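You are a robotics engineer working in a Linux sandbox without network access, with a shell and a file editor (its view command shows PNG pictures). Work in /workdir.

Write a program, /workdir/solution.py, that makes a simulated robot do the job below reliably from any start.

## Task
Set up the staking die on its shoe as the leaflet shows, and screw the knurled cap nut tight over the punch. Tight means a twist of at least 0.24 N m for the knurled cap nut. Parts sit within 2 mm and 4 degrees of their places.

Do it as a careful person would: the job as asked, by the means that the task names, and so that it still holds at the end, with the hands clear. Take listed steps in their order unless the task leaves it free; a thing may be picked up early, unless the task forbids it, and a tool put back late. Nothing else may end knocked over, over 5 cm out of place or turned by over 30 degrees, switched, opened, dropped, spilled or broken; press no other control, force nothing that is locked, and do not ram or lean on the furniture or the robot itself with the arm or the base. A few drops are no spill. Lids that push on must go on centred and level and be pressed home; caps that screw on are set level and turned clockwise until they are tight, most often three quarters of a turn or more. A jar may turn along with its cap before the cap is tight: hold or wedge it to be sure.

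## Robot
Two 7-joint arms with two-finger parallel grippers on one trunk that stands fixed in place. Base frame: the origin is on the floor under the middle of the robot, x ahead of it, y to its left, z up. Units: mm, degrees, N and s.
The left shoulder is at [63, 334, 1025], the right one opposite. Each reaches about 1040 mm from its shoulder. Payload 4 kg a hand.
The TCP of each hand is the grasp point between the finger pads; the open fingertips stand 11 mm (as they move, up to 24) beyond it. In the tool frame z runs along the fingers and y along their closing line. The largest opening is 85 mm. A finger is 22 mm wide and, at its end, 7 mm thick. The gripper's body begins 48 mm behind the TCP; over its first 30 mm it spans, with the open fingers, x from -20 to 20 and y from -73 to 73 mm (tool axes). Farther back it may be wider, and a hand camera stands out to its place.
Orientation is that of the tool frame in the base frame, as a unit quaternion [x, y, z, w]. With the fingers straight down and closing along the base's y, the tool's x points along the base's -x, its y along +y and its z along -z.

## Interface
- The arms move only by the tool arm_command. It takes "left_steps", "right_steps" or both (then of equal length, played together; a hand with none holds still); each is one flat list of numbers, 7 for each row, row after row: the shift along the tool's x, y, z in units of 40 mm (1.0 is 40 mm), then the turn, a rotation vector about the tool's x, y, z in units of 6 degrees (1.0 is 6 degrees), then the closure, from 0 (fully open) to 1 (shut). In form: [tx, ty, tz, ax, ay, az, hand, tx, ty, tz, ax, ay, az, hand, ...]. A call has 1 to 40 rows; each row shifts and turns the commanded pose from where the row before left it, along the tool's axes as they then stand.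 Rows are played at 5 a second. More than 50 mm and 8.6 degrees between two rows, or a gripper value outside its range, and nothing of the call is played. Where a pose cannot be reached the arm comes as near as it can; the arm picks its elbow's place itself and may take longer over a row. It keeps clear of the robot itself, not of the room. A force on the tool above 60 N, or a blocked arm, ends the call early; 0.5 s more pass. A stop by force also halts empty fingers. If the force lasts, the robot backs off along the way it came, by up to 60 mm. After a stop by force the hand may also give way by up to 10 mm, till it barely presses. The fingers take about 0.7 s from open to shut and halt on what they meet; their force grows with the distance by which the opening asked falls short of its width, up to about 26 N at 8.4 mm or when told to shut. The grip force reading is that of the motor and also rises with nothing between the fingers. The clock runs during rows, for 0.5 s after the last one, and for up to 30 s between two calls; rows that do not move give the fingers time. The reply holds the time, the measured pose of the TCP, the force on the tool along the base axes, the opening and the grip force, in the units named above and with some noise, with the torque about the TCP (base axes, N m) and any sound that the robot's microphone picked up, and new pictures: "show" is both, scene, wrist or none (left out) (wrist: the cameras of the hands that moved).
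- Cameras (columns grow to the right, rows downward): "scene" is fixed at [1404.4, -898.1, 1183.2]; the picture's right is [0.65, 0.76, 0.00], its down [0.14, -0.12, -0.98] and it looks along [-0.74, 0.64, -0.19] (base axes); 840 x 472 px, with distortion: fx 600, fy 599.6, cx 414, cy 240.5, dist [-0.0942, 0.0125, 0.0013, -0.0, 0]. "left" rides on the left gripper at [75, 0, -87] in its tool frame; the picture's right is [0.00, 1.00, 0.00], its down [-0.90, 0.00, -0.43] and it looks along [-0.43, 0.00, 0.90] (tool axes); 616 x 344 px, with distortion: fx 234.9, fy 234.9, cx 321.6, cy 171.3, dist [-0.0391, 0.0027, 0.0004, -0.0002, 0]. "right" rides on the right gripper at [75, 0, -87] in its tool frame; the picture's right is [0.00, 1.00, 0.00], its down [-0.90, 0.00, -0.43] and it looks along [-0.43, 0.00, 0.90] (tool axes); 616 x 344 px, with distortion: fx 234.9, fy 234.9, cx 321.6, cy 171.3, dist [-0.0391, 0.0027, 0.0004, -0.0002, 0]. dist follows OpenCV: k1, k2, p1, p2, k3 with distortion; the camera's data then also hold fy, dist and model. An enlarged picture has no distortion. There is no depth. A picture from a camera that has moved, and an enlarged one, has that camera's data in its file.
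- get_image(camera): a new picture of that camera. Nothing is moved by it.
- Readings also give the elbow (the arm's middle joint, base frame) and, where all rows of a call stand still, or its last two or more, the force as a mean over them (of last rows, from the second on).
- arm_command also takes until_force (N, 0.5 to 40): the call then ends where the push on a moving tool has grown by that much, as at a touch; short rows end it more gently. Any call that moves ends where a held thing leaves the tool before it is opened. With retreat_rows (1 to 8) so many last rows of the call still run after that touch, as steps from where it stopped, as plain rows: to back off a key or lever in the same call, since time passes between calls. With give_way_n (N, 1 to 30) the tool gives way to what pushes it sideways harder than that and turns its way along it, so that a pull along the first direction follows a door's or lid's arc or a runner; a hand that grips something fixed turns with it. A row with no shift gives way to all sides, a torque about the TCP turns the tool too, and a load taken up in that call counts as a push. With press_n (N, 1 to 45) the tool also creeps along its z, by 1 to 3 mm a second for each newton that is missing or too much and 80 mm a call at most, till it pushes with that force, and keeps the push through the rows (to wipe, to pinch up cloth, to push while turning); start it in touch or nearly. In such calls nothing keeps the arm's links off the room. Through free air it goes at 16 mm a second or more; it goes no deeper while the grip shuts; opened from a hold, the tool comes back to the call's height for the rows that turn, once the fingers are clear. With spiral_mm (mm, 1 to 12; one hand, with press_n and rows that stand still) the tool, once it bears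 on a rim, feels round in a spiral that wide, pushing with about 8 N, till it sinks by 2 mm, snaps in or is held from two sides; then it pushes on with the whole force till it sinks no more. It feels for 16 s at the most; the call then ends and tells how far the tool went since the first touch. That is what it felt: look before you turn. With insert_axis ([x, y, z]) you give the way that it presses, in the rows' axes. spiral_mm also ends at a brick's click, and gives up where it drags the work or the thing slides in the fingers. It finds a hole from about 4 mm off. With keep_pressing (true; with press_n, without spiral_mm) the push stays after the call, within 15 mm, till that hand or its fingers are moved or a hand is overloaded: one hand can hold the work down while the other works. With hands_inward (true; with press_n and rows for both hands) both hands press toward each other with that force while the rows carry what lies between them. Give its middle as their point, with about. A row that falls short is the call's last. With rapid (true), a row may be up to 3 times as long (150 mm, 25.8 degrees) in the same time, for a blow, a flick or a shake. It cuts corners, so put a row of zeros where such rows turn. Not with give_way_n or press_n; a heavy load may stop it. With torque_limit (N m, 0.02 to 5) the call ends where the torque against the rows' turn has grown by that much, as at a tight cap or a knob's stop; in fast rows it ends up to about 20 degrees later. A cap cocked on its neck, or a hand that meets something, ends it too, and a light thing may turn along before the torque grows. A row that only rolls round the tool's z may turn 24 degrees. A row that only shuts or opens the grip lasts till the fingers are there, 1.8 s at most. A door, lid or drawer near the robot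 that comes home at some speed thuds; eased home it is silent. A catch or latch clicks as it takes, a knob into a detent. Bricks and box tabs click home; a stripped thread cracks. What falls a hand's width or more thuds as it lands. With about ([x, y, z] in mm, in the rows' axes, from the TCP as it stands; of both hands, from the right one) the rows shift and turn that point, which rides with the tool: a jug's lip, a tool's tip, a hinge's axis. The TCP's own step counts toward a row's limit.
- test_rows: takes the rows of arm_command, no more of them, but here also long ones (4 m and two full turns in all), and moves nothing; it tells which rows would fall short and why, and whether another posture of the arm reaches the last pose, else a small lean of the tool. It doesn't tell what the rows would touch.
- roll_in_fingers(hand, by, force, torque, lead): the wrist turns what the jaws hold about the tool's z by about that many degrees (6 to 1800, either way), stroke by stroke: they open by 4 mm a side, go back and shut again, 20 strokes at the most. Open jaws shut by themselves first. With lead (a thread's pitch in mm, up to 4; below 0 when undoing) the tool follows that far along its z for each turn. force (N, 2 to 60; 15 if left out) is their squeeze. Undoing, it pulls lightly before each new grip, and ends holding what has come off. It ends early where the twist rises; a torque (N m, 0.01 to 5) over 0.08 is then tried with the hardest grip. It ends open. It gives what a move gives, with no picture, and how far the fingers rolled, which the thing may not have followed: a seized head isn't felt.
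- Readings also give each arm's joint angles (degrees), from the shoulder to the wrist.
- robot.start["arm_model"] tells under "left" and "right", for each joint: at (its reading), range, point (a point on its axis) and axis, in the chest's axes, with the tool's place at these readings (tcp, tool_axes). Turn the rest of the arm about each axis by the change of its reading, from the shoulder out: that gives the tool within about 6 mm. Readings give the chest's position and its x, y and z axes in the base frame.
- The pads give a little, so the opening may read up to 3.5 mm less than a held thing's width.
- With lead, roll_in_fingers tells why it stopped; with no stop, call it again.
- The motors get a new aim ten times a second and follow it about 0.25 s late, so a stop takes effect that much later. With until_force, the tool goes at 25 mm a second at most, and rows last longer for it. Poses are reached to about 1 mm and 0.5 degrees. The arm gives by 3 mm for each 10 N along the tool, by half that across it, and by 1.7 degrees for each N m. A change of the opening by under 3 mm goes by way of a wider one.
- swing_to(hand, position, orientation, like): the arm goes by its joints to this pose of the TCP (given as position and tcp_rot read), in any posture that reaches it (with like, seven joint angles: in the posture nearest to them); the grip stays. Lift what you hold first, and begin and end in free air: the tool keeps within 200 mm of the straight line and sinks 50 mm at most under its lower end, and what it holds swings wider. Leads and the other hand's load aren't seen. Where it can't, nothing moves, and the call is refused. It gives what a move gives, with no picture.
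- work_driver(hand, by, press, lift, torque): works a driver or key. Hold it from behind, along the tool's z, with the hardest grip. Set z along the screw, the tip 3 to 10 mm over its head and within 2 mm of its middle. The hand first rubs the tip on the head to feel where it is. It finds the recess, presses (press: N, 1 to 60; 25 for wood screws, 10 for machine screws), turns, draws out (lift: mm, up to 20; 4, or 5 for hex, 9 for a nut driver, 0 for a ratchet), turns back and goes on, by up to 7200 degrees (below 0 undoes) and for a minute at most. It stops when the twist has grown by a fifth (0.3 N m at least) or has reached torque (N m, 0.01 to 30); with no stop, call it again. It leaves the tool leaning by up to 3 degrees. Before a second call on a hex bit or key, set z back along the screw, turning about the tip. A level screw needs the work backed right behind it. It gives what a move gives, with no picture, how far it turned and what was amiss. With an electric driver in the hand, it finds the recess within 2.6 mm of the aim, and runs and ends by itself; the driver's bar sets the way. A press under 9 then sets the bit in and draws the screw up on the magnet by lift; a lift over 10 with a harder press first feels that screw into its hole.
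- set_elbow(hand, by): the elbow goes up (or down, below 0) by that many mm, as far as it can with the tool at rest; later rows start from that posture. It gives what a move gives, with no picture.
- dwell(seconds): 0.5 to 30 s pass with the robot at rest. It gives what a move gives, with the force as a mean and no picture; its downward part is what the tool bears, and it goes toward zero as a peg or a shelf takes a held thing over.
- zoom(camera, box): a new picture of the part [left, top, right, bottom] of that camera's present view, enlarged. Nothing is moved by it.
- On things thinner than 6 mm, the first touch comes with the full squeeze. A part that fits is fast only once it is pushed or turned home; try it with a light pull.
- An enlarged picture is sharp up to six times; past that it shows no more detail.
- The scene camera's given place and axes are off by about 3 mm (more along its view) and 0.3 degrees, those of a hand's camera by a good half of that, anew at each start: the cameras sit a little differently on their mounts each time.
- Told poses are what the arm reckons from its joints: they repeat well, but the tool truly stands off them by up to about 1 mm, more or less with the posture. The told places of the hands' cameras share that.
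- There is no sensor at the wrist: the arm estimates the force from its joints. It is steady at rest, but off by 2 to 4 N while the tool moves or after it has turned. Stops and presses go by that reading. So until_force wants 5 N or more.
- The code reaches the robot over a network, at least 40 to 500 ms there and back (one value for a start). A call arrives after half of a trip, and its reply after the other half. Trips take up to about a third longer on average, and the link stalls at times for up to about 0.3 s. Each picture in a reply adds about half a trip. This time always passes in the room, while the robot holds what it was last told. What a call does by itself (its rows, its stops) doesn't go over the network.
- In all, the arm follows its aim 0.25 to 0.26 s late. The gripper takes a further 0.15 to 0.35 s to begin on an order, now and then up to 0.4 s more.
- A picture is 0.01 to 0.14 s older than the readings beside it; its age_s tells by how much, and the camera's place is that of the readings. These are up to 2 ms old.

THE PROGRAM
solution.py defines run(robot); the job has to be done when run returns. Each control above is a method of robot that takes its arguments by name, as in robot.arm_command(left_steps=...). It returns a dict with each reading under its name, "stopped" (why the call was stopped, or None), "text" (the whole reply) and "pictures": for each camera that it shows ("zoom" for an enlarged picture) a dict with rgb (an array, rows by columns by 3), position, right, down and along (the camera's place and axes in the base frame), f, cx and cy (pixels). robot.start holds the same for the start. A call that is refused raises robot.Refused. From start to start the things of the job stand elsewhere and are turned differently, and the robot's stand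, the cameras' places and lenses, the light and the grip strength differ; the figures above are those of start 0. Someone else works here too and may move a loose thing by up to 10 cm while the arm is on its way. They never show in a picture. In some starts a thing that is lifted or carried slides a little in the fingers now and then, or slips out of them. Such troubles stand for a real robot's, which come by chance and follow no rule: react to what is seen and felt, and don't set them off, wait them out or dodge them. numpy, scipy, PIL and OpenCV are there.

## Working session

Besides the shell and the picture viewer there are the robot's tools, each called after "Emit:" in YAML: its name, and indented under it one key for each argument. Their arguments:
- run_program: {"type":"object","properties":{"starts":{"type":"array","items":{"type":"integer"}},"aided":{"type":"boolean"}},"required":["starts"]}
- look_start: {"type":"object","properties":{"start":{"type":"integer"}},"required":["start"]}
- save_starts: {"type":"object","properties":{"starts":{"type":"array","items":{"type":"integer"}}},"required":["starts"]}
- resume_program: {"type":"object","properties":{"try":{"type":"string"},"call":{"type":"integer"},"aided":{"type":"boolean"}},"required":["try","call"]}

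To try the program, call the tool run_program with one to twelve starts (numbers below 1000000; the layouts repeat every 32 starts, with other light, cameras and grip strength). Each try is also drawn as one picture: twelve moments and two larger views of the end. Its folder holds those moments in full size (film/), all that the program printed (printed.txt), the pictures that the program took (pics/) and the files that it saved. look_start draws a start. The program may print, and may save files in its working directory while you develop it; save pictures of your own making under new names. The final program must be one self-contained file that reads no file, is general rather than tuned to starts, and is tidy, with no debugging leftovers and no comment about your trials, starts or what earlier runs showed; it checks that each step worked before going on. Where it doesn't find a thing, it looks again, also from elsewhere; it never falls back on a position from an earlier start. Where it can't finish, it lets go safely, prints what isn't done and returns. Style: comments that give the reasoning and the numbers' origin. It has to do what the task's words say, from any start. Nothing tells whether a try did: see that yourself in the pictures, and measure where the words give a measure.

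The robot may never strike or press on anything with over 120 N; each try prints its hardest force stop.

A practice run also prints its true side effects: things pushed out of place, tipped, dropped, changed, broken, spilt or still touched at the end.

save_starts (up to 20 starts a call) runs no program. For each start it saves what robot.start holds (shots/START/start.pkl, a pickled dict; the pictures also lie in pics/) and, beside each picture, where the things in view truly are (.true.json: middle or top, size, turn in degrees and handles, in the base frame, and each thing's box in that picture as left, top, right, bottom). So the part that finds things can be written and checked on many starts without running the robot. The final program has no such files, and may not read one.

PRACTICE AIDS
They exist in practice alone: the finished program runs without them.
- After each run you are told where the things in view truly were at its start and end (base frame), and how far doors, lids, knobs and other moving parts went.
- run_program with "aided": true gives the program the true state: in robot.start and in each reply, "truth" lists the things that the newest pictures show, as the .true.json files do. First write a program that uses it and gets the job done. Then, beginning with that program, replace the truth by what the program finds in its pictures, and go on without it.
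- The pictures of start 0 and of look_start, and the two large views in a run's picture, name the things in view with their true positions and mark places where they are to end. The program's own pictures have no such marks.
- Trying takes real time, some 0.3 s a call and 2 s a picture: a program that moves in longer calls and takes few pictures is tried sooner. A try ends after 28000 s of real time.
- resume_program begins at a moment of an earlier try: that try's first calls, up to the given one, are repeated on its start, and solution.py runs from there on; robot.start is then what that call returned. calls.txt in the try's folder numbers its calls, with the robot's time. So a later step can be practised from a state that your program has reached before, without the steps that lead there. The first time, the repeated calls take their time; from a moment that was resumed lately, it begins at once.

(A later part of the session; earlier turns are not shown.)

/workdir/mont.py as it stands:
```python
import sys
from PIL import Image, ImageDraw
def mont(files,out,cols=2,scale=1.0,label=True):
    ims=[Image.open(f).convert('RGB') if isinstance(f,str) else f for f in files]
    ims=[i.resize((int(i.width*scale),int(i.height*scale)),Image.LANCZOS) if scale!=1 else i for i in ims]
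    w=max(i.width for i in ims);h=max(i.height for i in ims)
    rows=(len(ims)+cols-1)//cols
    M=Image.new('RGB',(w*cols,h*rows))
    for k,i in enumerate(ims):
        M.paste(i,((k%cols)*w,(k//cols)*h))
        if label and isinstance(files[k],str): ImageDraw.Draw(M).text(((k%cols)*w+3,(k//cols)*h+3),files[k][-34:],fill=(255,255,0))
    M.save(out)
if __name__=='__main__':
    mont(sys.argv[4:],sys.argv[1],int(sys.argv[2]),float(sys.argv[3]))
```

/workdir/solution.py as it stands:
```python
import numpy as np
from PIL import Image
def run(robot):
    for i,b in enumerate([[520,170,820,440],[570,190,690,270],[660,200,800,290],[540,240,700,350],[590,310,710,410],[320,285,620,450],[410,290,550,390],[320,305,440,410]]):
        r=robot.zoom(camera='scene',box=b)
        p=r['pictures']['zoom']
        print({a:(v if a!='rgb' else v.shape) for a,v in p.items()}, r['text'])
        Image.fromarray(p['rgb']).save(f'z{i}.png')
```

View /workdir/v/a1.png

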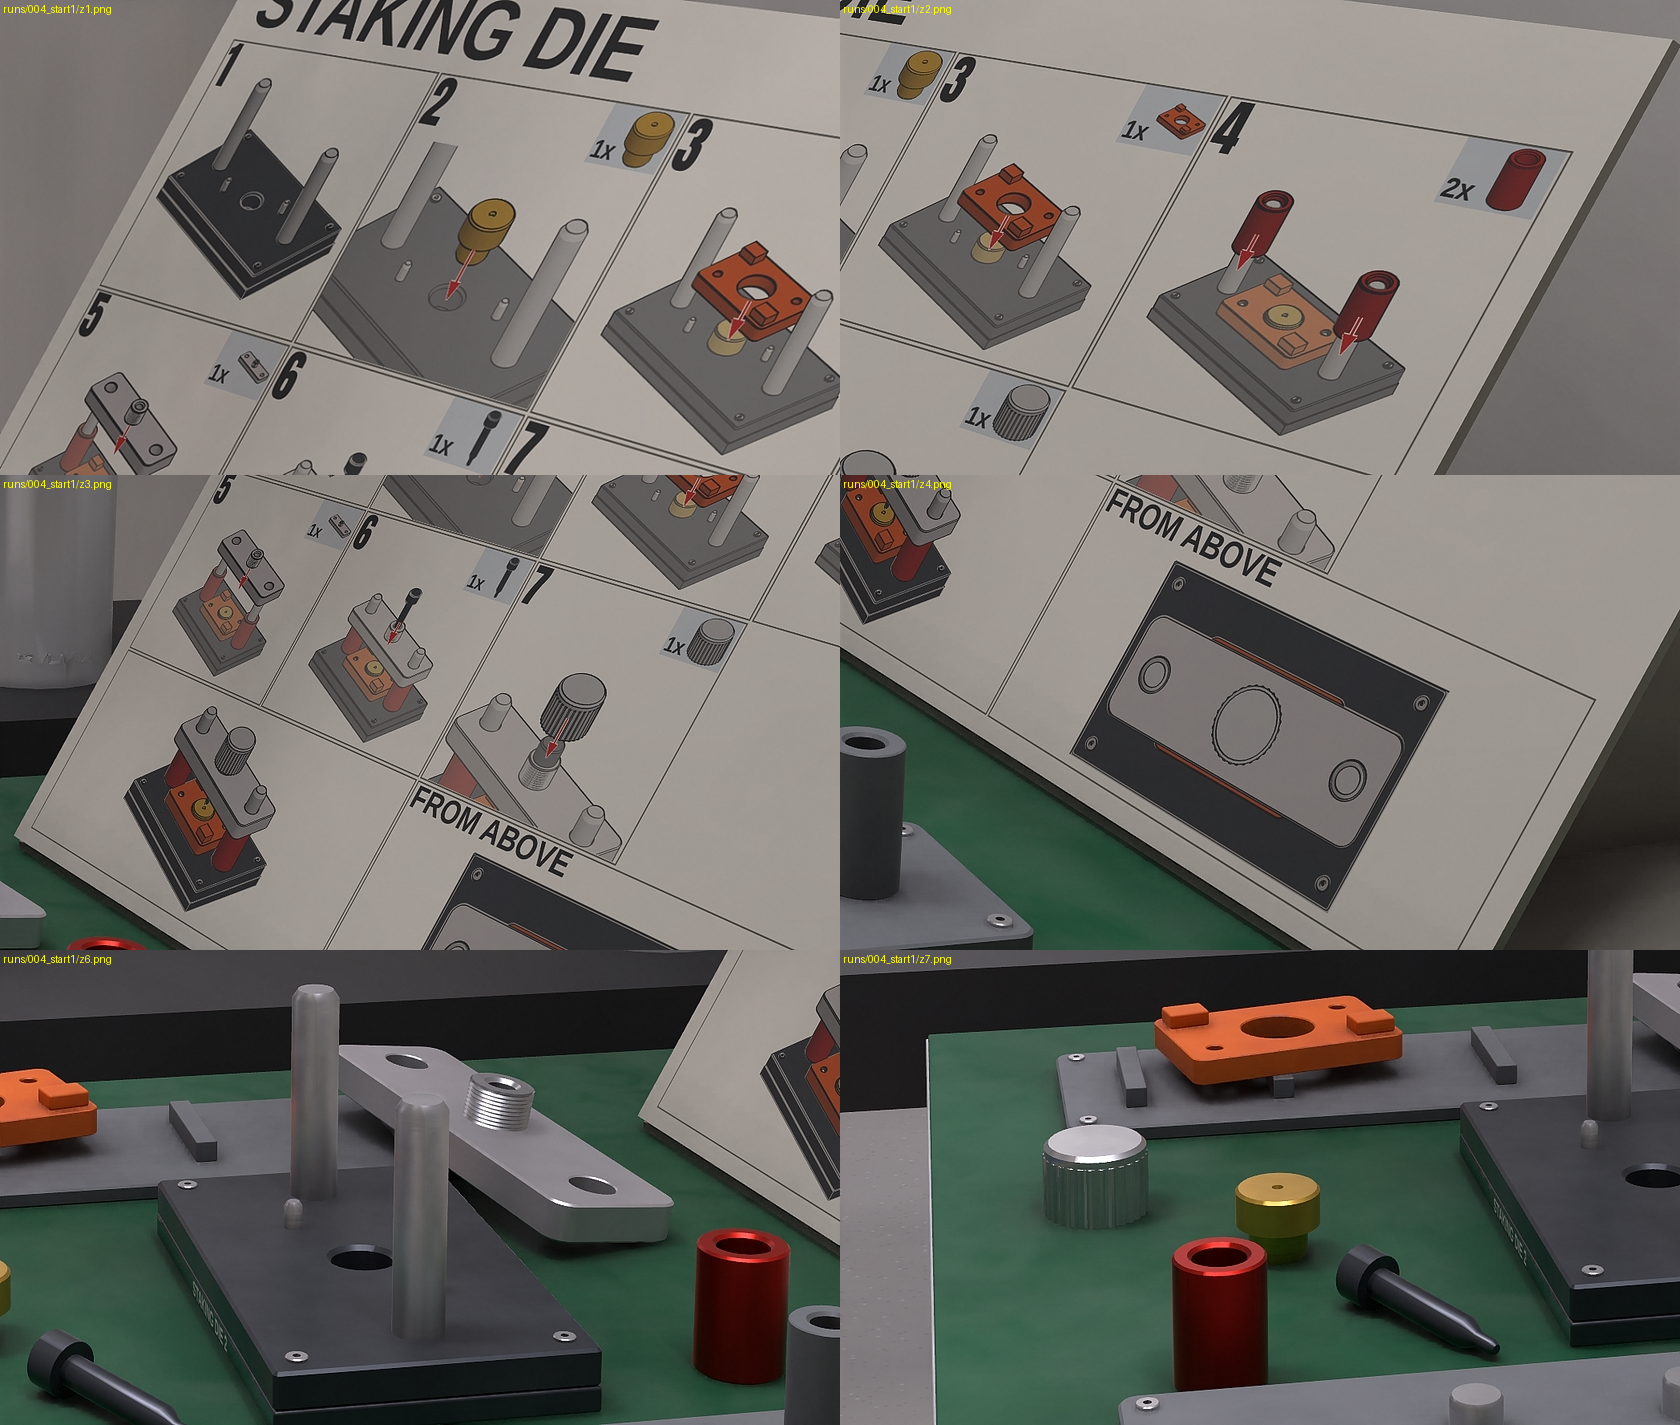

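```bash
cd /workdir; python3 - <<'E'
import pickle
from PIL import Image, ImageDraw
from mont import mont
for name,rng in [('a',range(0,16)),('b',range(16,32))]:
    ims=[]
    for s in rng:
        d=pickle.load(open(f'shots/{s}/start.pkl','rb'))
        i=Image.fromarray(d['pictures']['scene']['rgb']).resize((490,275)); ImageDraw.Draw(i).text((4,4),str(s),fill=(255,255,0)); ims.append(i)
    mont(ims,f'v/sc{name}.png',4)
E
```

```text
(no output)
```

View /workdir/v/sca.png

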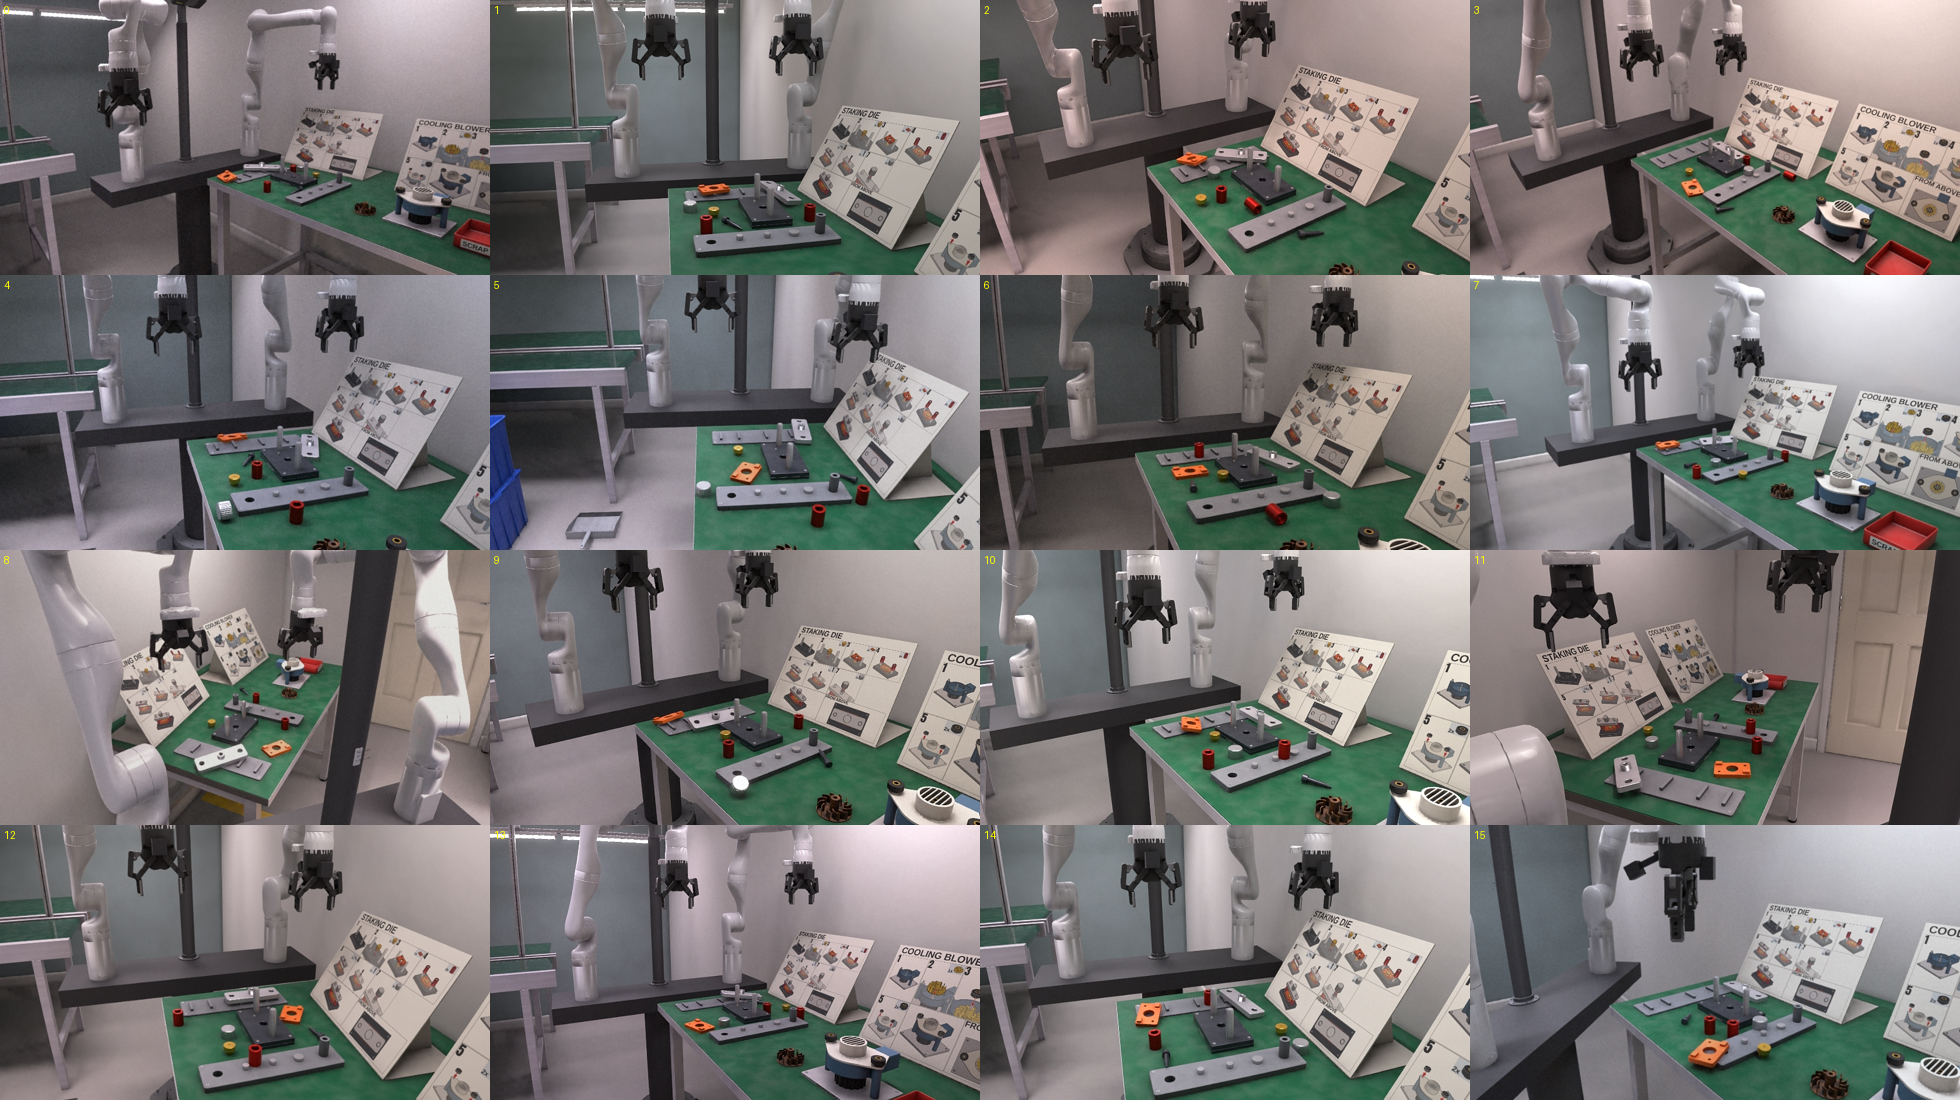

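View /workdir/v/scb.png

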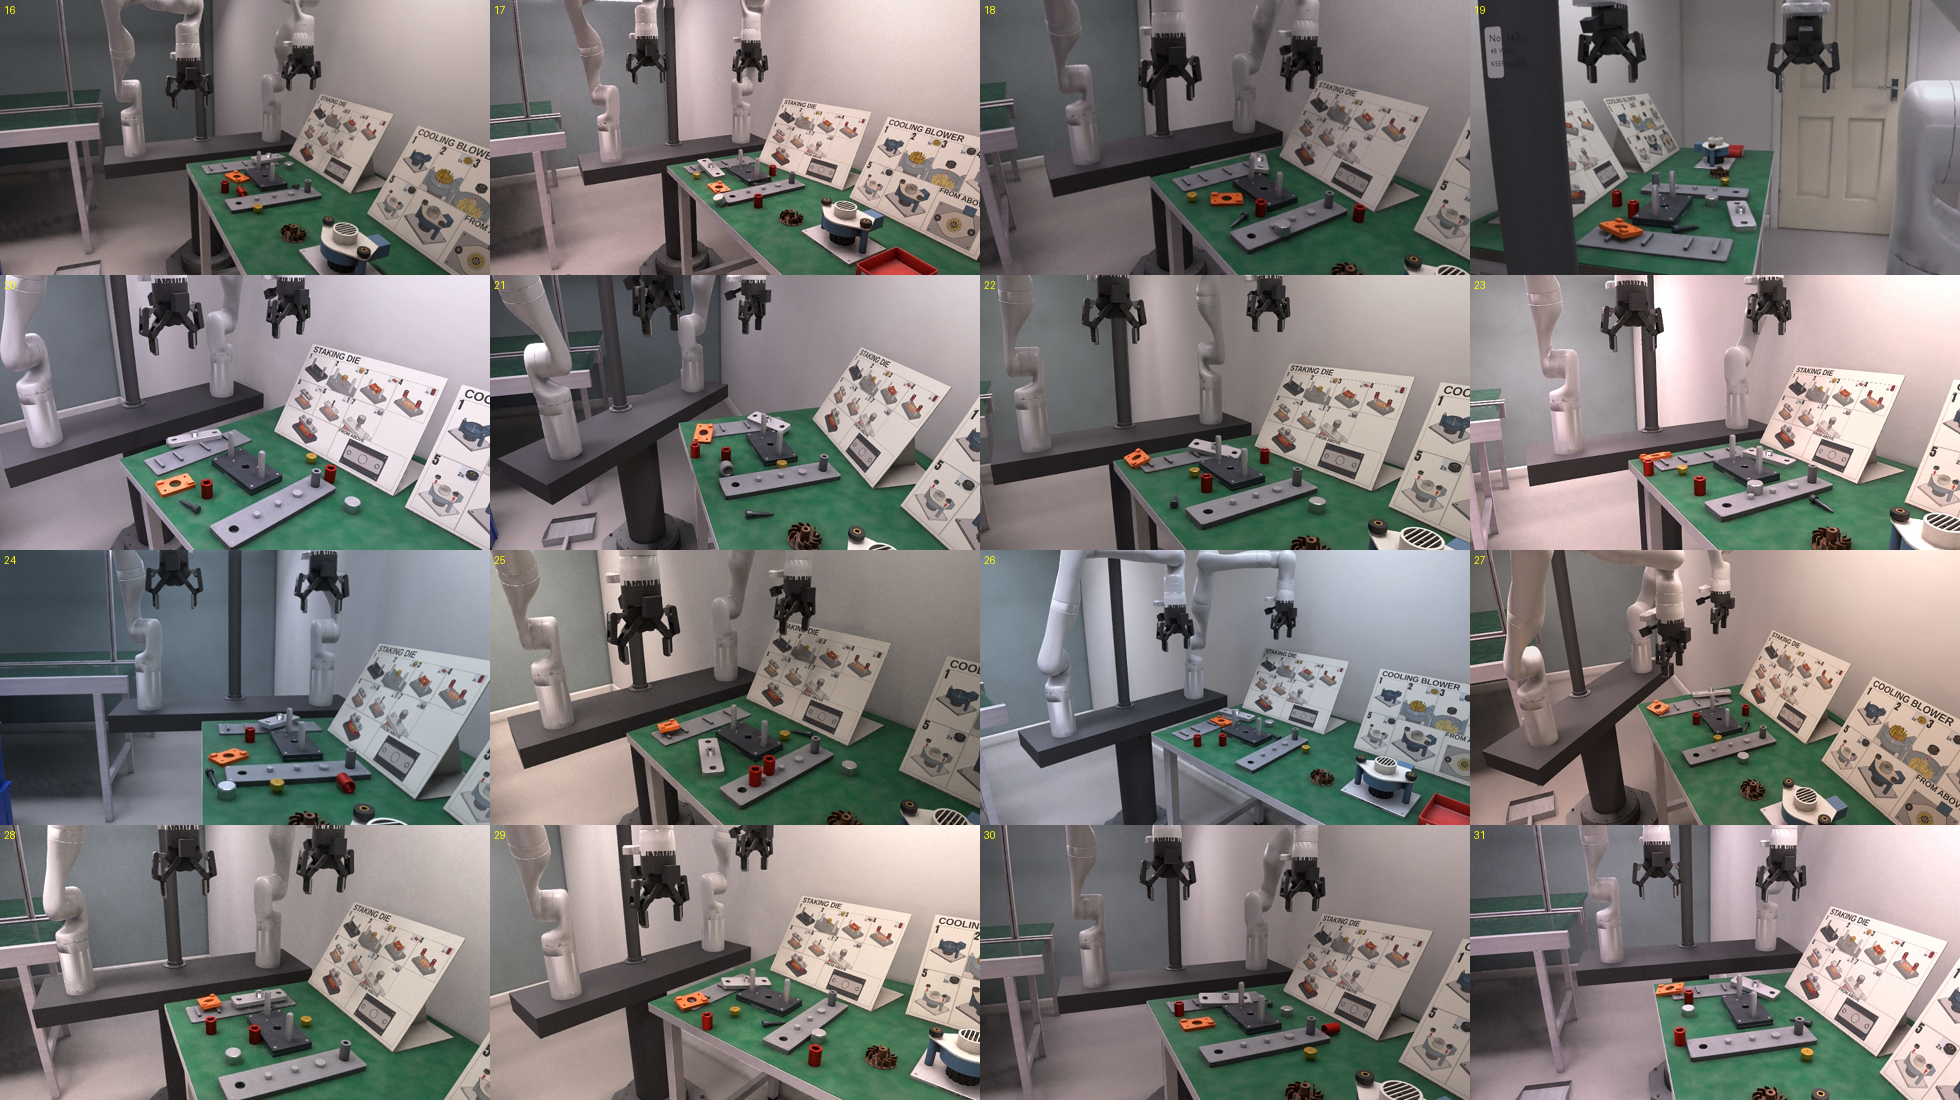

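```bash
cd /workdir; mkdir -p exp; cat > exp/base.py <<'E'
import time, pickle
import numpy as np
from scipy.spatial.transform import Rotation as Rot
def pose_of(r,h):
    T=np.eye(4);T[:3,:3]=Rot.from_quat(r[h+'_tcp_rot']).as_matrix();T[:3,3]=r[h+'_position'];return T
def rows_to(A,B,g,mm=40,deg=8):
    rv=Rot.from_matrix(A[:3,:3].T@B[:3,:3]).as_rotvec();d=B[:3,3]-A[:3,3]
    n=int(max(1,np.ceil(np.linalg.norm(d)/mm),np.ceil(np.degrees(np.linalg.norm(rv))/deg)))
    out=[];R=A[:3,:3]
    for i in range(n):
        out+=list(R.T@d/n/40)+list(np.degrees(rv)/n/6)+[g];R=R@Rot.from_rotvec(rv/n).as_matrix()
    return [float(x) for x in out]
def down(p,yaw=0,pitch=0,roll=0):
    T=np.eye(4);T[:3,:3]=Rot.from_euler('z',yaw,degrees=True).as_matrix()@np.diag([-1.,1,-1])@Rot.from_euler('yx',[pitch,roll],degrees=True).as_matrix();T[:3,3]=p;return T
class B:
    def __init__(s,robot):
        s.robot=robot;s.r=robot.start;s.g={'left':0,'right':0};s.cam=robot.start['pictures']
    def move(s,h,T,g=None,**k):
        if g is not None:s.g[h]=g
        t=time.time()
        s.r=s.robot.arm_command(**{h+'_steps':rows_to(pose_of(s.r,h),T,s.g[h],k.pop('mm',40))},**k)
        P=pose_of(s.r,h)
        print('move',h,T[:3,3].round(1),'err',(P[:3,3]-T[:3,3]).round(1),np.degrees(Rot.from_matrix(T[:3,:3].T@P[:3,:3]).as_rotvec()).round(2),s.r['stopped'],s.r[h+'_joint angles'],'F',s.r[h+'_force'],'t',s.r['time_s'],'real %.1f'%(time.time()-t))
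    def zoom(s,h,p,k):
        T=pose_of(s.r,h);c=s.cam[h]
        q=T[:3,:3].T@(np.array(p)-T[:3,3])-[75,0,-87]
        q=np.array([[0,1,0],[-.902,0,-.431],[-.431,0,.902]])@q
        x=q[:2]/q[2];r2=x@x;x=x*(1+c['dist'][0]*r2+c['dist'][1]*r2*r2)
        u=c['cx']+c['f']*x[0];v=c['cy']+c['f']*x[1];w,hh=616/k,344/k
        l=np.clip(u-w/2,0,616-w);t=np.clip(v-hh/2,0,344-hh)
        return s.box(h,[l,t,l+w,t+hh])
    def box(s,h,b):
        t=time.time()
        r=s.robot.zoom(camera=h,box=[float(x) for x in b]);p=r['pictures']['zoom']
        print('zoom',np.round(b),p['rgb'].shape,p['f'],p['cx'],p['cy'],r['text'][:30],'real %.1f'%(time.time()-t))
        return p
E
cat exp/base.py - > solution.py <<'E'
def run(robot):
    b=B(robot)
    print(robot.start.get('truth'))
    b.box('left',[140,180,290,330]); b.box('left',[360,180,510,330]); b.box('left',[0,0,616,200]); b.box('left',[200,0,400,344]); b.box('left',[300,100,340,120]); b.box('left',[0,0,616,344])
    b.move('right',down([350,-400,1100]))
    b.move('left',down([500,40,1200],0,25))
    print(b.r['text']); print([k for k in b.r])
    b.box('left',[140,10,480,200])
    b.move('left',down([700,40,1200],0,10))
    b.box('left',[140,10,480,200])
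    for i in range(3):
        b.r=robot.arm_command(left_steps=[0.]*7); print(b.r['left_position'],b.r['left_tcp_rot'],b.r['time_s'])
    S=np.array([530,50,762])
    for yaw in [0,-60,-120,-180]:
        T=down(S+[0,0,150],yaw)
        print(robot.test_rows(left_steps=rows_to(pose_of(b.r,'left'),T,0)))
        b.move('left',T)
        b.zoom('left',S+[0,0,20],2)
        b.zoom('left',S,4)
E
```

```text
(no output)
```

Emit:
run_program:
  starts: [1]
  aided: true

```text
start 1: the program ran to its end; ended at 20 s after 30 calls; force stops 0; side effects: none; picture: runs/005_start1/film.png
truly, at the start (base frame, mm): brass anvil bush middle [511.0, -72.0, 752.0], turned 142.0 degrees; orange nest plate middle [342.0, -50.0, 762.0], turned 103.0 degrees; punch plate middle [399.0, 138.0, 764.0], turned 15.0 degrees; black staking punch middle [578.0, -36.0, 747.0], turned -57.0 degrees; red stop collar middle [576.0, 158.0, 760.0], turned 49.0 degrees; red stop collar middle [604.0, -102.0, 760.0], turned -126.0 degrees; knurled cap nut middle [460.0, -129.0, 752.0], turned -11.0 degrees; leaflet middle [549.0, 330.0, 873.0], turned 6.0 degrees
truly, at the end (base frame, mm): brass anvil bush middle [511.0, -72.0, 752.0], turned 142.0 degrees; orange nest plate middle [342.0, -50.0, 762.0], turned 103.0 degrees; punch plate middle [399.0, 138.0, 764.0], turned 15.0 degrees; black staking punch middle [578.0, -36.0, 747.0], turned -57.0 degrees; red stop collar middle [576.0, 158.0, 760.0], turned 49.0 degrees; red stop collar middle [604.0, -102.0, 760.0], turned -126.0 degrees; knurled cap nut middle [460.0, -129.0, 752.0], turned -11.0 degrees; leaflet middle [549.0, 330.0, 873.0], turned 6.0 degrees; scorched impeller middle [878.0, -15.0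, 756.0], turned 0.0 degrees; black thumb nut middle [967.0, 30.0, 825.0], turned 0.0 degrees
 1.8
zoom [168.  58. 476. 230.] (346, 616, 3) 457.3 307.3 227.5 1.95 times; it has an f, cx an real 1.6
zoom [245.  95. 399. 181.] (346, 616, 3) 931.0 307.0 306.2 3.96 times; it has an f, cx an real 0.8
{'stopped': None, 'text': 'left hand would fall short: row 1, 2, 3, 4, 5, 6, 7, 8, 9, 10, 11, 12, 13, 14 (row 1: joint 6, 7 at its end (1 is at the shoulder); short by 0.0 mm and 8.0 degrees; another posture of the arm reaches the last pose)', 'left hand would fall short': 'row 1, 2, 3, 4, 5, 6, 7, 8, 9, 10, 11, 12, 13, 14 (row 1: joint 6, 7 at its end (1 is at the shoulder); short by 0.0 mm and 8.0 degrees; another posture of the arm reaches the last pose)', 'truth': [{'name': 'brass anvil bush', 'centre': [511.0, -72.0, 752.0], 'size': [28.0, 28.0, 24.0], 'yaw': 142.0, 'tilt': 0, 'foot_top_z': [740.0, 763.0]}, {'name': 'orange nest plate', 'centre': [342.0, -50.0, 762.0], 'size': [86.0, 56.0, 16.0], 'yaw': 103.0, 'tilt': 0, 'foot_top_z': [754.0, 770.0]}, {'name': 'punch plate', 'centre': [399.0, 138.0, 764.0], 'size': [160.0, 52.0, 28.0], 'yaw': 15.0, 'tilt': 10, 'foot_top_z': [739.0, 789.0]}, {'name': 'black staking punch', 'centre': [578.0, -36.0, 747.0], 'size': [18.0, 18.0, 63.0], 'yaw': -57.0, 'tilt': 84, 'foot_top_z': [735.0, 759.0]}, {'name': 'red stop collar', 'centre': [576.0, 158.0, 760.0], 'size': [28.0, 28.0, 40.0], 'yaw': 49.0, 'tilt': 0, 'foot_top_z': [740.0, 780.0]}, {'name': 'red stop collar', 'centre': [604.0, -102.0, 760.0], 'size': [28.0, 28.0, 40.0], 'yaw': -126.0, 'tilt': 0, 'foot_top_z': [740.0, 780.0]}, {'name': 'knurled cap nut', 'centre': [460.0, -129.0, 752.0], 'size': [36.0, 36.0, 25.0], 'yaw': -11.0, 'tilt': 0, 'foot_top_z': [740.0, 765.0]}, {'name':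 'leaflet', 'centre': [549.0, 330.0, 873.0], 'size': [420.0, 193.0, 265.0], 'yaw': 6.0, 'tilt': 0, 'foot_top_z': [740.0, 1005.0]}, {'name': 'scorched impeller', 'centre': [878.0, -15.0, 756.0], 'size': [68.0, 68.0, 32.0], 'yaw': 0.0, 'tilt': 0, 'foot_top_z': [740.0, 772.0]}, {'name': 'black thumb nut', 'centre': [967.0, 30.0, 825.0], 'size': [28.0, 28.0, 15.0], 'yaw': 0.0, 'tilt': 0, 'foot_top_z': [818.0, 833.0]}], 'pictures': {}}
move left [530.  50. 912.] err [-0.1  0.  -0.4] [  -0.      0.13 -105.11] None [3.2, 84.5, -116.9, 75.2, 91.6, 117.4, 175.6] F [1.3, 2.5, -2.0] t 19.4 real 0.7
zoom [167.  59. 475. 231.] (346, 616, 3) 457.3 307.9 226.2 1.95 times; it has an f, cx an real 0.9
zoom [244.  96. 398. 182.] (346, 616, 3) 931.5 308.3 303.7 3.97 times; it has an f, cx an real 0.8
```

```bash
cd /workdir; cut -c1-260 runs/005_start1/printed.txt; ls runs/005_start1/pics/*.png | wc -l; python3 mont.py v/a.png 3 1 $(ls runs/005_start1/pics/*zoom.png | sed -n '1,2p;7,13p')
```

```text
[{'name': 'brass anvil bush', 'centre': [511.0, -72.0, 752.0], 'size': [28.0, 28.0, 24.0], 'yaw': 142.0, 'tilt': 0, 'foot_top_z': [740.0, 763.0]}, {'name': 'orange nest plate', 'centre': [342.0, -50.0, 762.0], 'size': [86.0, 56.0, 16.0], 'yaw': 103.0, 'tilt': 
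zoom [140 180 290 330] (346, 616, 3) 519.7 552.1 -19.3 2.21 times; it has an f, cx an real 1.2
zoom [360 180 510 330] (346, 616, 3) 518.5 48.3 -19.3 2.21 times; it has an f, cx an real 0.9
zoom [  0   0 616 200] (346, 616, 3) 214.5 322.9 182.1 0.91 times; it has an f, cx an real 0.9
zoom [200   0 400 344] (346, 616, 3) 229.2 329.9 172.6 0.98 times; it has an f, cx an real 1.0
zoom [300 100 340 120] (346, 616, 3) 3264.3 330.4 1028.5 13.90 times; it has an f, cx a real 0.8
zoom [  0   0 616 344] (346, 616, 3) 214.5 322.9 172.8 0.91 times; it has an f, cx an real 0.9
move right [ 350. -400. 1100.] err [-0.2  0.  -0.3] [-0.23 -0.23 -0.11] None [-94.7, 17.1, -100.1, 97.1, 16.6, 85.8, 173.1] F [-0.5, -1.7, 0.7] t 4.3 real 2.5
move left [ 500.   40. 1200.] err [-32.3  56.6 -42.3] [ -0.11 -11.33  -0.02] None [14.5, 36.0, -31.2, 40.8, 9.8, 117.5, 141.5] F [-1.3, -0.5, -0.7] t 6.1 real 1.7
time_s: 6.1
left_position: [467.7, 96.6, 1157.7]
left_tcp_rot: [0.0, 0.993, 0.001, -0.119]
left_force: [-1.3, -0.5, -0.7]
left_moment: [0.02, -0.13, -0.13]
left_grip_width: 85.1
left_grasp_force: 0.1
left_joint angles: [14.5, 36.0, -31.2, 40.8, 9.8, 117.5, 141.5]
left_elbow: [299.1, 275.0, 1367.2]
left hand out of reach, approached as far as the arm can: row 3 (row 3: joint 6 at its end (1 is at the shoulder); short by 9.0 mm and 1.0 degrees)
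right_position: [349.8, -399.7, 1099.7]
right_tcp_rot: [-0.001, 1.0, 0.0, 0.001]
right_force: [-1.2, -2.0, -0.5]
right_moment: [0.3, -0.19, 0.02]
right_grip_width: 85.1
right_grasp_force: 0.1
right_joint angles: [-94.3, 16.8, -99.7, 97.1, 16.6, 85.9, 173.1]
right_elbow: [39.0, -444.0, 1429.1]
left joints allow a turn about the tool's z of: [30.0, -330.0]
chest position: [-0.0, -0.1, 1024.9]
chest axes: [[1.0, 0.0, 0.0], [0.0, 1.0, 0.0], [0.0, 0.0, 1.0]]
['stopped', 'text', 'time_s', 'left_position', 'left_tcp_rot', 'left_force', 'left_moment', 'left_grip_width', 'left_grasp_force', 'left_joint angles', 'left_elbow', 'left hand out of reach, approached as far as the arm can', 'right_position', 'right_tcp_rot',
zoom [140  10 480 200] (346, 616, 3) 408.6 329.6 294.2 1.74 times; it has an f, cx an real 1.5
move left [ 700.   40. 1200.] err [-229.1   56.3  -41.4] [-0.11  3.67 -0.01] None [18.7, 35.2, -19.3, 39.7, 3.6, 117.8, 145.6] F [-0.6, -0.5, -0.4] t 7.6 real 1.0
zoom [140  10 480 200] (346, 616, 3) 408.6 329.6 294.2 1.74 times; it has an f, cx an real 0.9
[470.9, 96.4, 1158.5] [0.0, 0.993, 0.001, -0.119] 8.7
[470.9, 96.4, 1158.5] [0.0, 0.993, 0.001, -0.119] 9.5
[470.9, 96.4, 1158.5] [0.0, 0.993, 0.001, -0.119] 10.4
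{'stopped': None, 'text': 'every row is in reach', 'every row is in reach': '', 'truth': [{'name': 'brass anvil bush', 'centre': [511.0, -72.0, 752.0], 'size': [28.0, 28.0, 24.0], 'yaw': 142.0, 'tilt': 0, 'foot_top_z': [740.0, 763.0]}, {'name': 'orange nest pl
move left [530.  50. 912.] err [ 0.2 -1.2  0.5] [0.34 0.23 0.11] None [21.4, 40.0, -16.8, 75.7, 11.3, 65.9, 141.1] F [-0.6, 0.5, -0.3] t 12.6 real 1.5
zoom [170.  59. 478. 231.] (346, 616, 3) 457.3 303.6 226.7 1.95 times; it has an f, cx an real 1.6
zoom [247.  96. 401. 182.] (346, 616, 3) 931.5 299.9 304.1 3.97 times; it has an f, cx an real 0.8
{'stopped': None, 'text': 'every row is in reach', 'every row is in reach': '', 'truth': [{'name': 'brass anvil bush', 'centre': [511.0, -72.0, 752.0], 'size': [28.0, 28.0, 24.0], 'yaw': 142.0, 'tilt': 0, 'foot_top_z': [740.0, 763.0]}, {'name': 'orange nest pl
move left [530.  50. 912.] err [ 0.3 -0.2 -0.8] [-0.02 -0.26 -0.16] None [1.2, 54.5, -65.0, 75.2, 48.6, 79.2, 175.6] F [1.1, 2.9, -2.1] t 15.5 real 2.1
zoom [167.  58. 475. 230.] (346, 616, 3) 457.2 308.1 228.3 1.95 times; it has an f, cx an real 1.1
zoom [244.  95. 398. 181.] (346, 616, 3) 931.5 308.6 307.7 3.97 times; it has an f, cx an real 0.9
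{'stopped': None, 'text': 'left hand would fall short: row 3, 4, 5, 6, 7, 8 (row 3: joint 6, 7 at its end (1 is at the shoulder); short by 1.0 mm and 8.0 degrees; another posture of the arm reaches the last pose)', 'left hand would fall short': 'row 3, 4, 5, 6
move left [530.  50. 912.] err [-0.1 -0.1 -0.5] [-4.000e-02 -1.600e-01 -4.511e+01] None [3.2, 84.6, -117.0, 75.2, 91.6, 117.4, 175.6] F [1.1, 2.7, -2.1] t 18.0 real 1.8
zoom [168.  58. 476. 230.] (346, 616, 3) 457.3 307.3 227.5 1.95 times; it has an f, cx an real 1.6
zoom [245.  95. 399. 181.] (346, 616, 3) 931.0 307.0 306.2 3.96 times; it has an f, cx an real 0.8
{'stopped': None, 'text': 'left hand would fall short: row 1, 2, 3, 4, 5, 6, 7, 8, 9, 10, 11, 12, 13, 14 (row 1: joint 6, 7 at its end (1 is at the shoulder); short by 0.0 mm and 8.0 degrees; another posture of the arm reaches the last pose)', 'left hand would
move left [530.  50. 912.] err [-0.1  0.  -0.4] [  -0.      0.13 -105.11] None [3.2, 84.5, -116.9, 75.2, 91.6, 117.4, 175.6] F [1.3, 2.5, -2.0] t 19.4 real 0.7
zoom [167.  59. 475. 231.] (346, 616, 3) 457.3 307.9 226.2 1.95 times; it has an f, cx an real 0.9
zoom [244.  96. 398. 182.] (346, 616, 3) 931.5 308.3 303.7 3.97 times; it has an f, cx an real 0.8
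19
```

View /workdir/v/a.png

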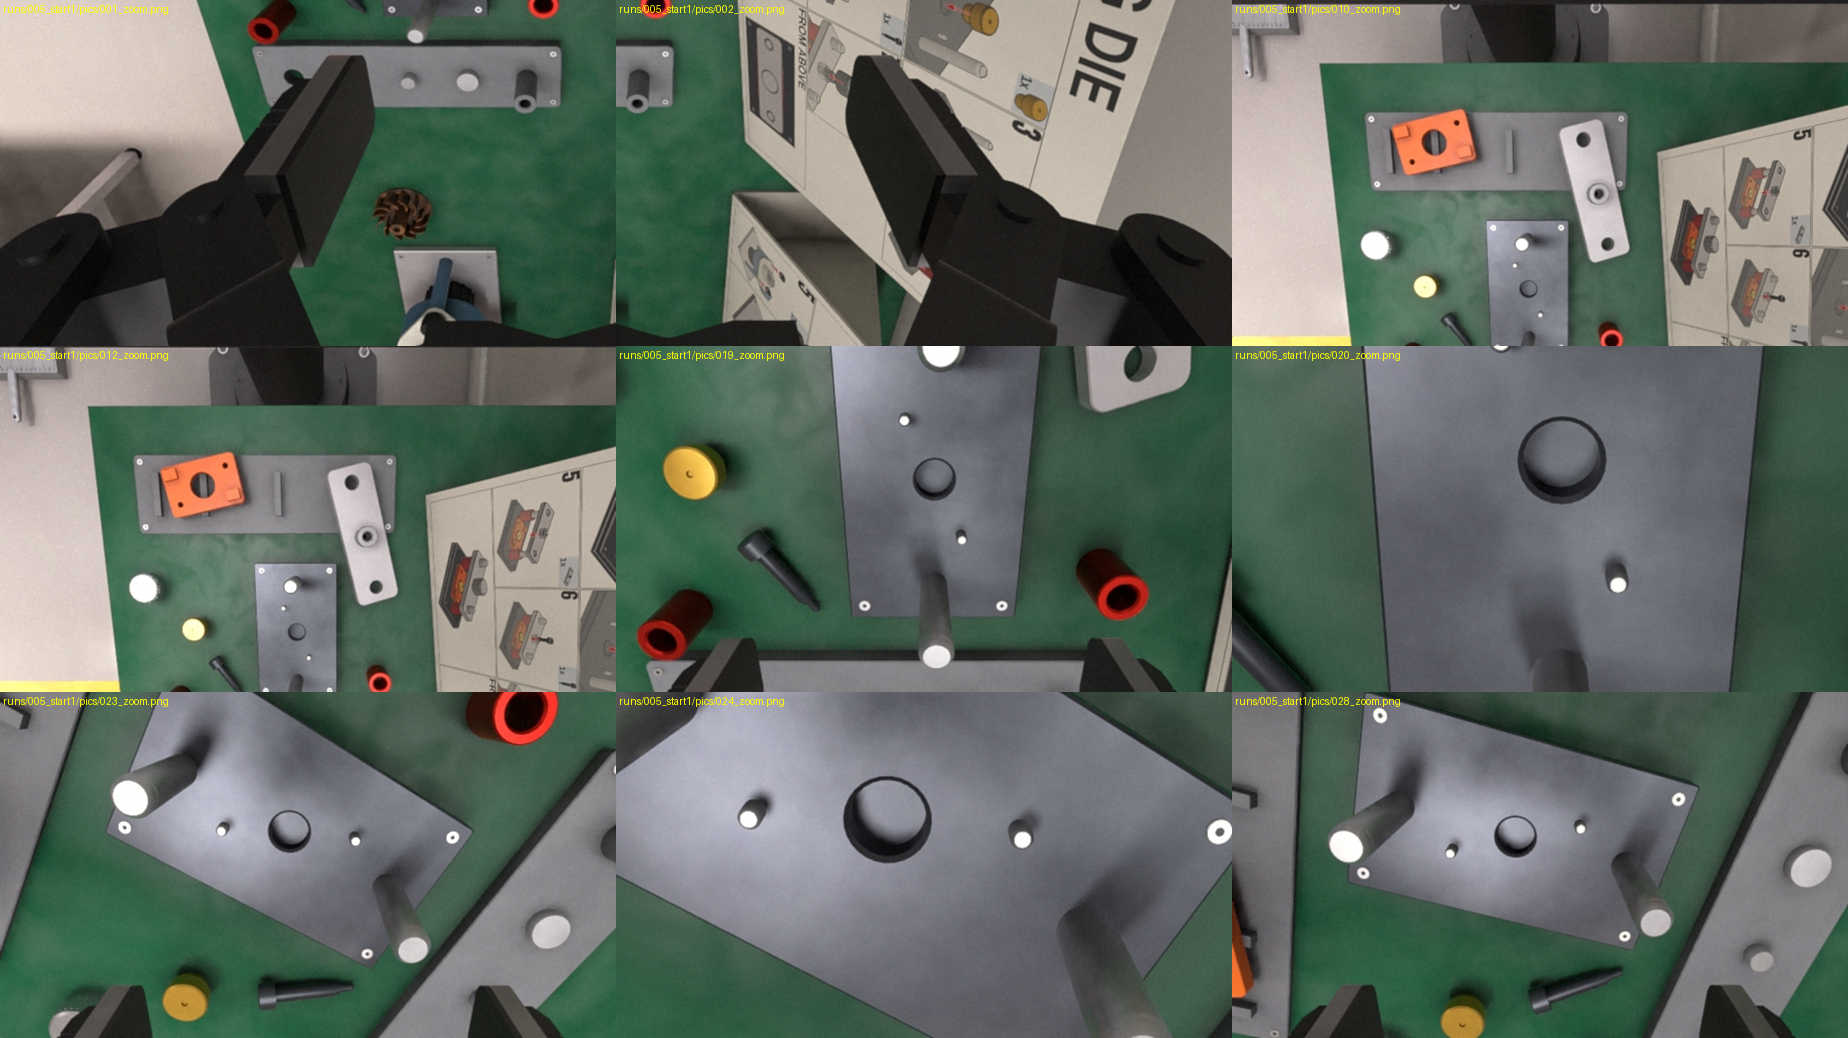

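```bash
cd /workdir; mkdir -p src; cat > src/10_geometry.py <<'E'
import cv2
import numpy as np
from scipy import ndimage
from scipy.spatial import cKDTree
from scipy.spatial.transform import Rotation

# ---------------------------------------------------------------------------
# Geometry. Poses are 4x4 matrices (or stacks of them); mm and degrees.
# ---------------------------------------------------------------------------

X, Y, Z = np.eye(3)


def unit(v):
    return v / np.maximum(np.linalg.norm(v, axis=-1, keepdims=True), 1e-12)


def pose(rot=np.eye(3), at=(0, 0, 0)):
    rot, at = np.asarray(rot, float), np.asarray(at, float)
    T = np.zeros(np.broadcast_shapes(rot.shape[:-2], at.shape[:-1]) + (4, 4))
    T[..., :3, :3], T[..., :3, 3], T[..., 3, 3] = rot, at, 1
    return T


def shift(by):
    return pose(at=by)


def turn(axis, degrees):
    vec = np.radians(np.asarray(degrees, float))[..., None] * axis
    rot = Rotation.from_rotvec(vec.reshape(-1, 3)).as_matrix()
    return pose(rot.reshape(vec.shape[:-1] + (3, 3)))


def inverse(T):
    rot = np.swapaxes(T[..., :3, :3], -1, -2)
    return pose(rot, -(rot @ T[..., :3, 3:])[..., 0])


def carry(T, points):
    """Points (n, 3) through one pose, or through each of a stack."""
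    return points @ np.swapaxes(T[..., :3, :3], -1, -2) + T[..., None, :3, 3]


def turn_vector(A, B):
    """The turn from pose A to pose B, in A's axes."""
    return Rotation.from_matrix(A[:3, :3].T @ B[:3, :3]).as_rotvec(degrees=True)


def angle(a, b):
    return np.degrees(np.arccos(np.clip(np.sum(unit(a) * unit(b), -1), -1, 1)))


def heading(v):
    return np.degrees(np.arctan2(v[..., 1], v[..., 0]))


def grid(*axes):
    return np.stack(np.meshgrid(*axes, indexing="ij"), -1).reshape(-1, len(axes)).astype(float)


E
cat > src/50_kinematics.py <<'E'
# ---------------------------------------------------------------------------
# Arm kinematics
# ---------------------------------------------------------------------------

class Kinematics:
    """One arm, from the joint axes that robot.start tells."""

    def __init__(self, start, side):
        model = start["arm_model"][side]
        chest = pose(np.array(start["chest axes"]).T, start["chest position"])
        self.low, self.high = np.array(model["range"]).T
        self.points = carry(chest, np.array(model["point"]))
        self.axes = unit(np.array(model["axis"]) @ chest[:3, :3].T)
        self.tool = chest @ pose(Rotation.from_matrix(np.array(model["tool_axes"]).T).as_matrix(), model["tcp"])
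        # Wound back to all joints at zero the arm stands straight up, with
        # its joints about z, y, z, y, z, y, z.
        self.tool, self.points, self.axes = (a[0] for a in self.forward(-np.array([model["at"]])))
        self.sense = np.sign(self.axes.sum(1))
        self.shoulder = np.append(self.points[0, :2], self.points[1, 2])
        self.lengths = np.diff([*self.points[[1, 3, 5], 2], self.tool[2, 3]])

    def forward(self, q):
        """Tool poses, joint places and joint axes for postures q (n, 7)."""
        T = np.tile(np.eye(4), (len(q), 1, 1))
        points, axes = [], []
        for point, axis, by in zip(self.points, self.axes, q.T):
            points.append(T[:, :3, :3] @ point + T[:, :3, 3])
            axes.append(T[:, :3, :3] @ axis)
            T = T @ shift(point) @ turn(axis, by) @ shift(-point)
        return T @ self.tool, np.stack(points, 1), np.stack(axes, 1)

    def follow(self, q, goals, rounds=5):
        """The postures nearest to q that reach the goals, as rows would find them."""
        for _ in range(rounds + 1):
            T, points, axes = self.forward(q)
            twist = Rotation.from_matrix(goals[:, :3, :3] @ np.swapaxes(T[:, :3, :3], 1, 2)).as_rotvec()
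            error = np.hstack([(goals[:, :3, 3] - T[:, :3, 3]) / 300, twist])  # 300 mm count as a radian
            J = np.concatenate([np.cross(axes, T[:, None, :3, 3] - points) / 300, axes], 2)
            step = J @ np.linalg.solve(np.swapaxes(J, 1, 2) @ J + 1e-3 * np.eye(6), error[..., None])
            q = q + np.clip(np.degrees(step[..., 0]), -20, 20)
        return np.where(np.linalg.norm(error, axis=1, keepdims=True) < 0.003, q, 999.0)

    def solve(self, goals, swivel):
        """Elbow-up postures for the goals, the elbow swung aside by swivel degrees.

        The closed form for a ball shoulder and wrist gives the first guess;
        follow() then takes out the few mm by which the real joints are offset.
        """
        upper, fore, hand = self.lengths
        reach = goals[:, :3, 3] - hand * goals[:, :3, 2] - self.shoulder
        far = np.clip(np.linalg.norm(reach, axis=1), 200, upper + fore - 2)
        way = unit(reach)
        up = unit(Z - way * way[:, 2:])
        up = (turn(way, np.broadcast_to(swivel, len(way)))[:, :3, :3] @ up[..., None])[..., 0]
        lift = np.arccos((upper ** 2 + far ** 2 - fore ** 2) / (2 * upper * far))[:, None]
        bend = np.degrees(np.arccos((far ** 2 - upper ** 2 - fore ** 2) / (2 * upper * fore)))
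        along, hinge = way * np.cos(lift) + up * np.sin(lift), np.cross(up, way)
        at_elbow = np.stack([np.cross(hinge, along), hinge, along], 2)
        at_wrist = np.swapaxes(at_elbow @ turn(Y, bend)[:, :3, :3], 1, 2) @ goals[:, :3, :3] @ self.tool[:3, :3].T
        q = np.column_stack([*self.ball_joint(at_elbow), bend, *self.ball_joint(at_wrist)])
        return self.follow(q * self.sense, goals)

    @staticmethod
    def ball_joint(R):
        return heading(R[:, :, 2]), angle(R[:, :, 2], Z), heading(R[:, 2] * [-1, 1, 1])

    def room(self, q):
        """Degrees left to the nearest joint end, a stretched elbow or a straight wrist."""
        return np.minimum(np.minimum(q - self.low, self.high - q).min(-1), np.minimum(q[..., 3] - 12, q[..., 5] - 5))


E
cat > exp/tk.py <<'E'
exec(open('src/10_geometry.py').read()+open('src/50_kinematics.py').read())
import pickle,time
d=pickle.load(open('shots/1/start.pkl','rb'))
np.set_printoptions(precision=2,suppress=True)
for s in ['left','right']:
    K=Kinematics(d,s);print(K.points,K.axes,K.tool,K.lengths,K.sense)
K=Kinematics(d,'left')
print(K.forward(np.array([[21.4, 40.0, -16.8, 75.7, 11.3, 65.9, 141.1],[3.2, 84.6, -117.0, 75.2, 91.6, 117.4, 175.6],[14.5, 36.0, -31.2, 40.8, 9.8, 117.5, 141.5]]))[0][:,:3,3])
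G=shift([530,50,912])@turn(Z,np.arange(0,360,45))@turn(Y,180)
print(K.solve(G,0),K.solve(G,30))
t=time.time();K.solve(np.tile(G,(500,1,1)),0);print(time.time()-t)
E
python3 exp/tk.py
```

```text
[[  59.87  329.92  896.5 ]
 [  59.86  335.27 1024.9 ]
 [  59.81  341.65 1235.27]
 [  59.84  335.38 1445.64]
 [  59.81  328.92 1654.04]
 [  59.89  328.76 1759.95]
 [  59.83  328.62 1927.35]] [[ 0.  0. -1.]
 [-0.  1.  0.]
 [-0. -0.  1.]
 [-0.  1.  0.]
 [ 0. -0.  1.]
 [-0.  1.  0.]
 [ 0. -0.  1.]] [[  -1.      0.      0.     59.82]
 [  -0.     -1.     -0.    328.58]
 [   0.     -0.      1.   2069.45]
 [   0.      0.      0.      1.  ]] [420.74 314.31 309.5 ] [-1.  1.  1.  1.  1.  1.  1.]
[[  60.13 -330.08  896.5 ]
 [  60.19 -335.49 1024.9 ]
 [  60.17 -341.8  1235.32]
 [  60.14 -335.46 1445.67]
 [  60.18 -329.05 1654.09]
 [  60.2  -328.91 1760.06]
 [  60.23 -328.72 1927.46]] [[ 0.  0.  1.]
 [-0.  1.  0.]
 [-0.  0. -1.]
 [-0.  1.  0.]
 [-0. -0. -1.]
 [-0.  1.  0.]
 [ 0.  0. -1.]] [[  -1.      0.     -0.     60.25]
 [  -0.     -1.     -0.   -328.78]
 [  -0.     -0.      1.   2069.56]
 [   0.      0.      0.      1.  ]] [420.77 314.39 309.5 ] [ 1.  1. -1.  1. -1.  1. -1.]
[[ 530.02   48.2   912.1 ]
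 [ 529.72   49.76  911.17]
 [ 467.58   97.01 1157.63]]
[[  30.66   38.54   -0.     76.39    0.01   65.07  149.37]
 [  30.65   38.54   -0.     76.39    0.01   65.07  104.37]
 [  30.65   38.54   -0.01   76.39    0.01   65.07   59.37]
 [  30.65   38.53   -0.01   76.4     0.01   65.06   14.37]
 [  30.65   38.53   -0.01   76.4     0.01   65.06  -30.64]
 [  30.65   38.53   -0.01   76.4     0.01   65.06  -75.64]
 [  30.66   38.53   -0.01   76.4     0.01   65.06 -120.64]
 [  30.66   38.54   -0.     76.39    0.01   65.07 -165.64]] [[  53.4    43.12   42.7    77.52  -29.44   70.57  171.23]
 [  53.4    43.12   42.7    77.52  -29.44   70.56  126.23]
 [  53.39   43.12   42.7    77.52  -29.44   70.56   81.24]
 [  53.4    43.12   42.7    77.53  -29.44   70.56   36.24]
 [  53.4    43.11   42.7    77.54  -29.44   70.55   -8.77]
 [  53.4    43.11   42.7    77.53  -29.44   70.56  -53.77]
 [  53.4    43.12   42.7    77.53  -29.44   70.56  -98.77]
 [  53.4    43.12   42.7    77.52  -29.44   70.56 -143.77]]
0.12174224853515625
```

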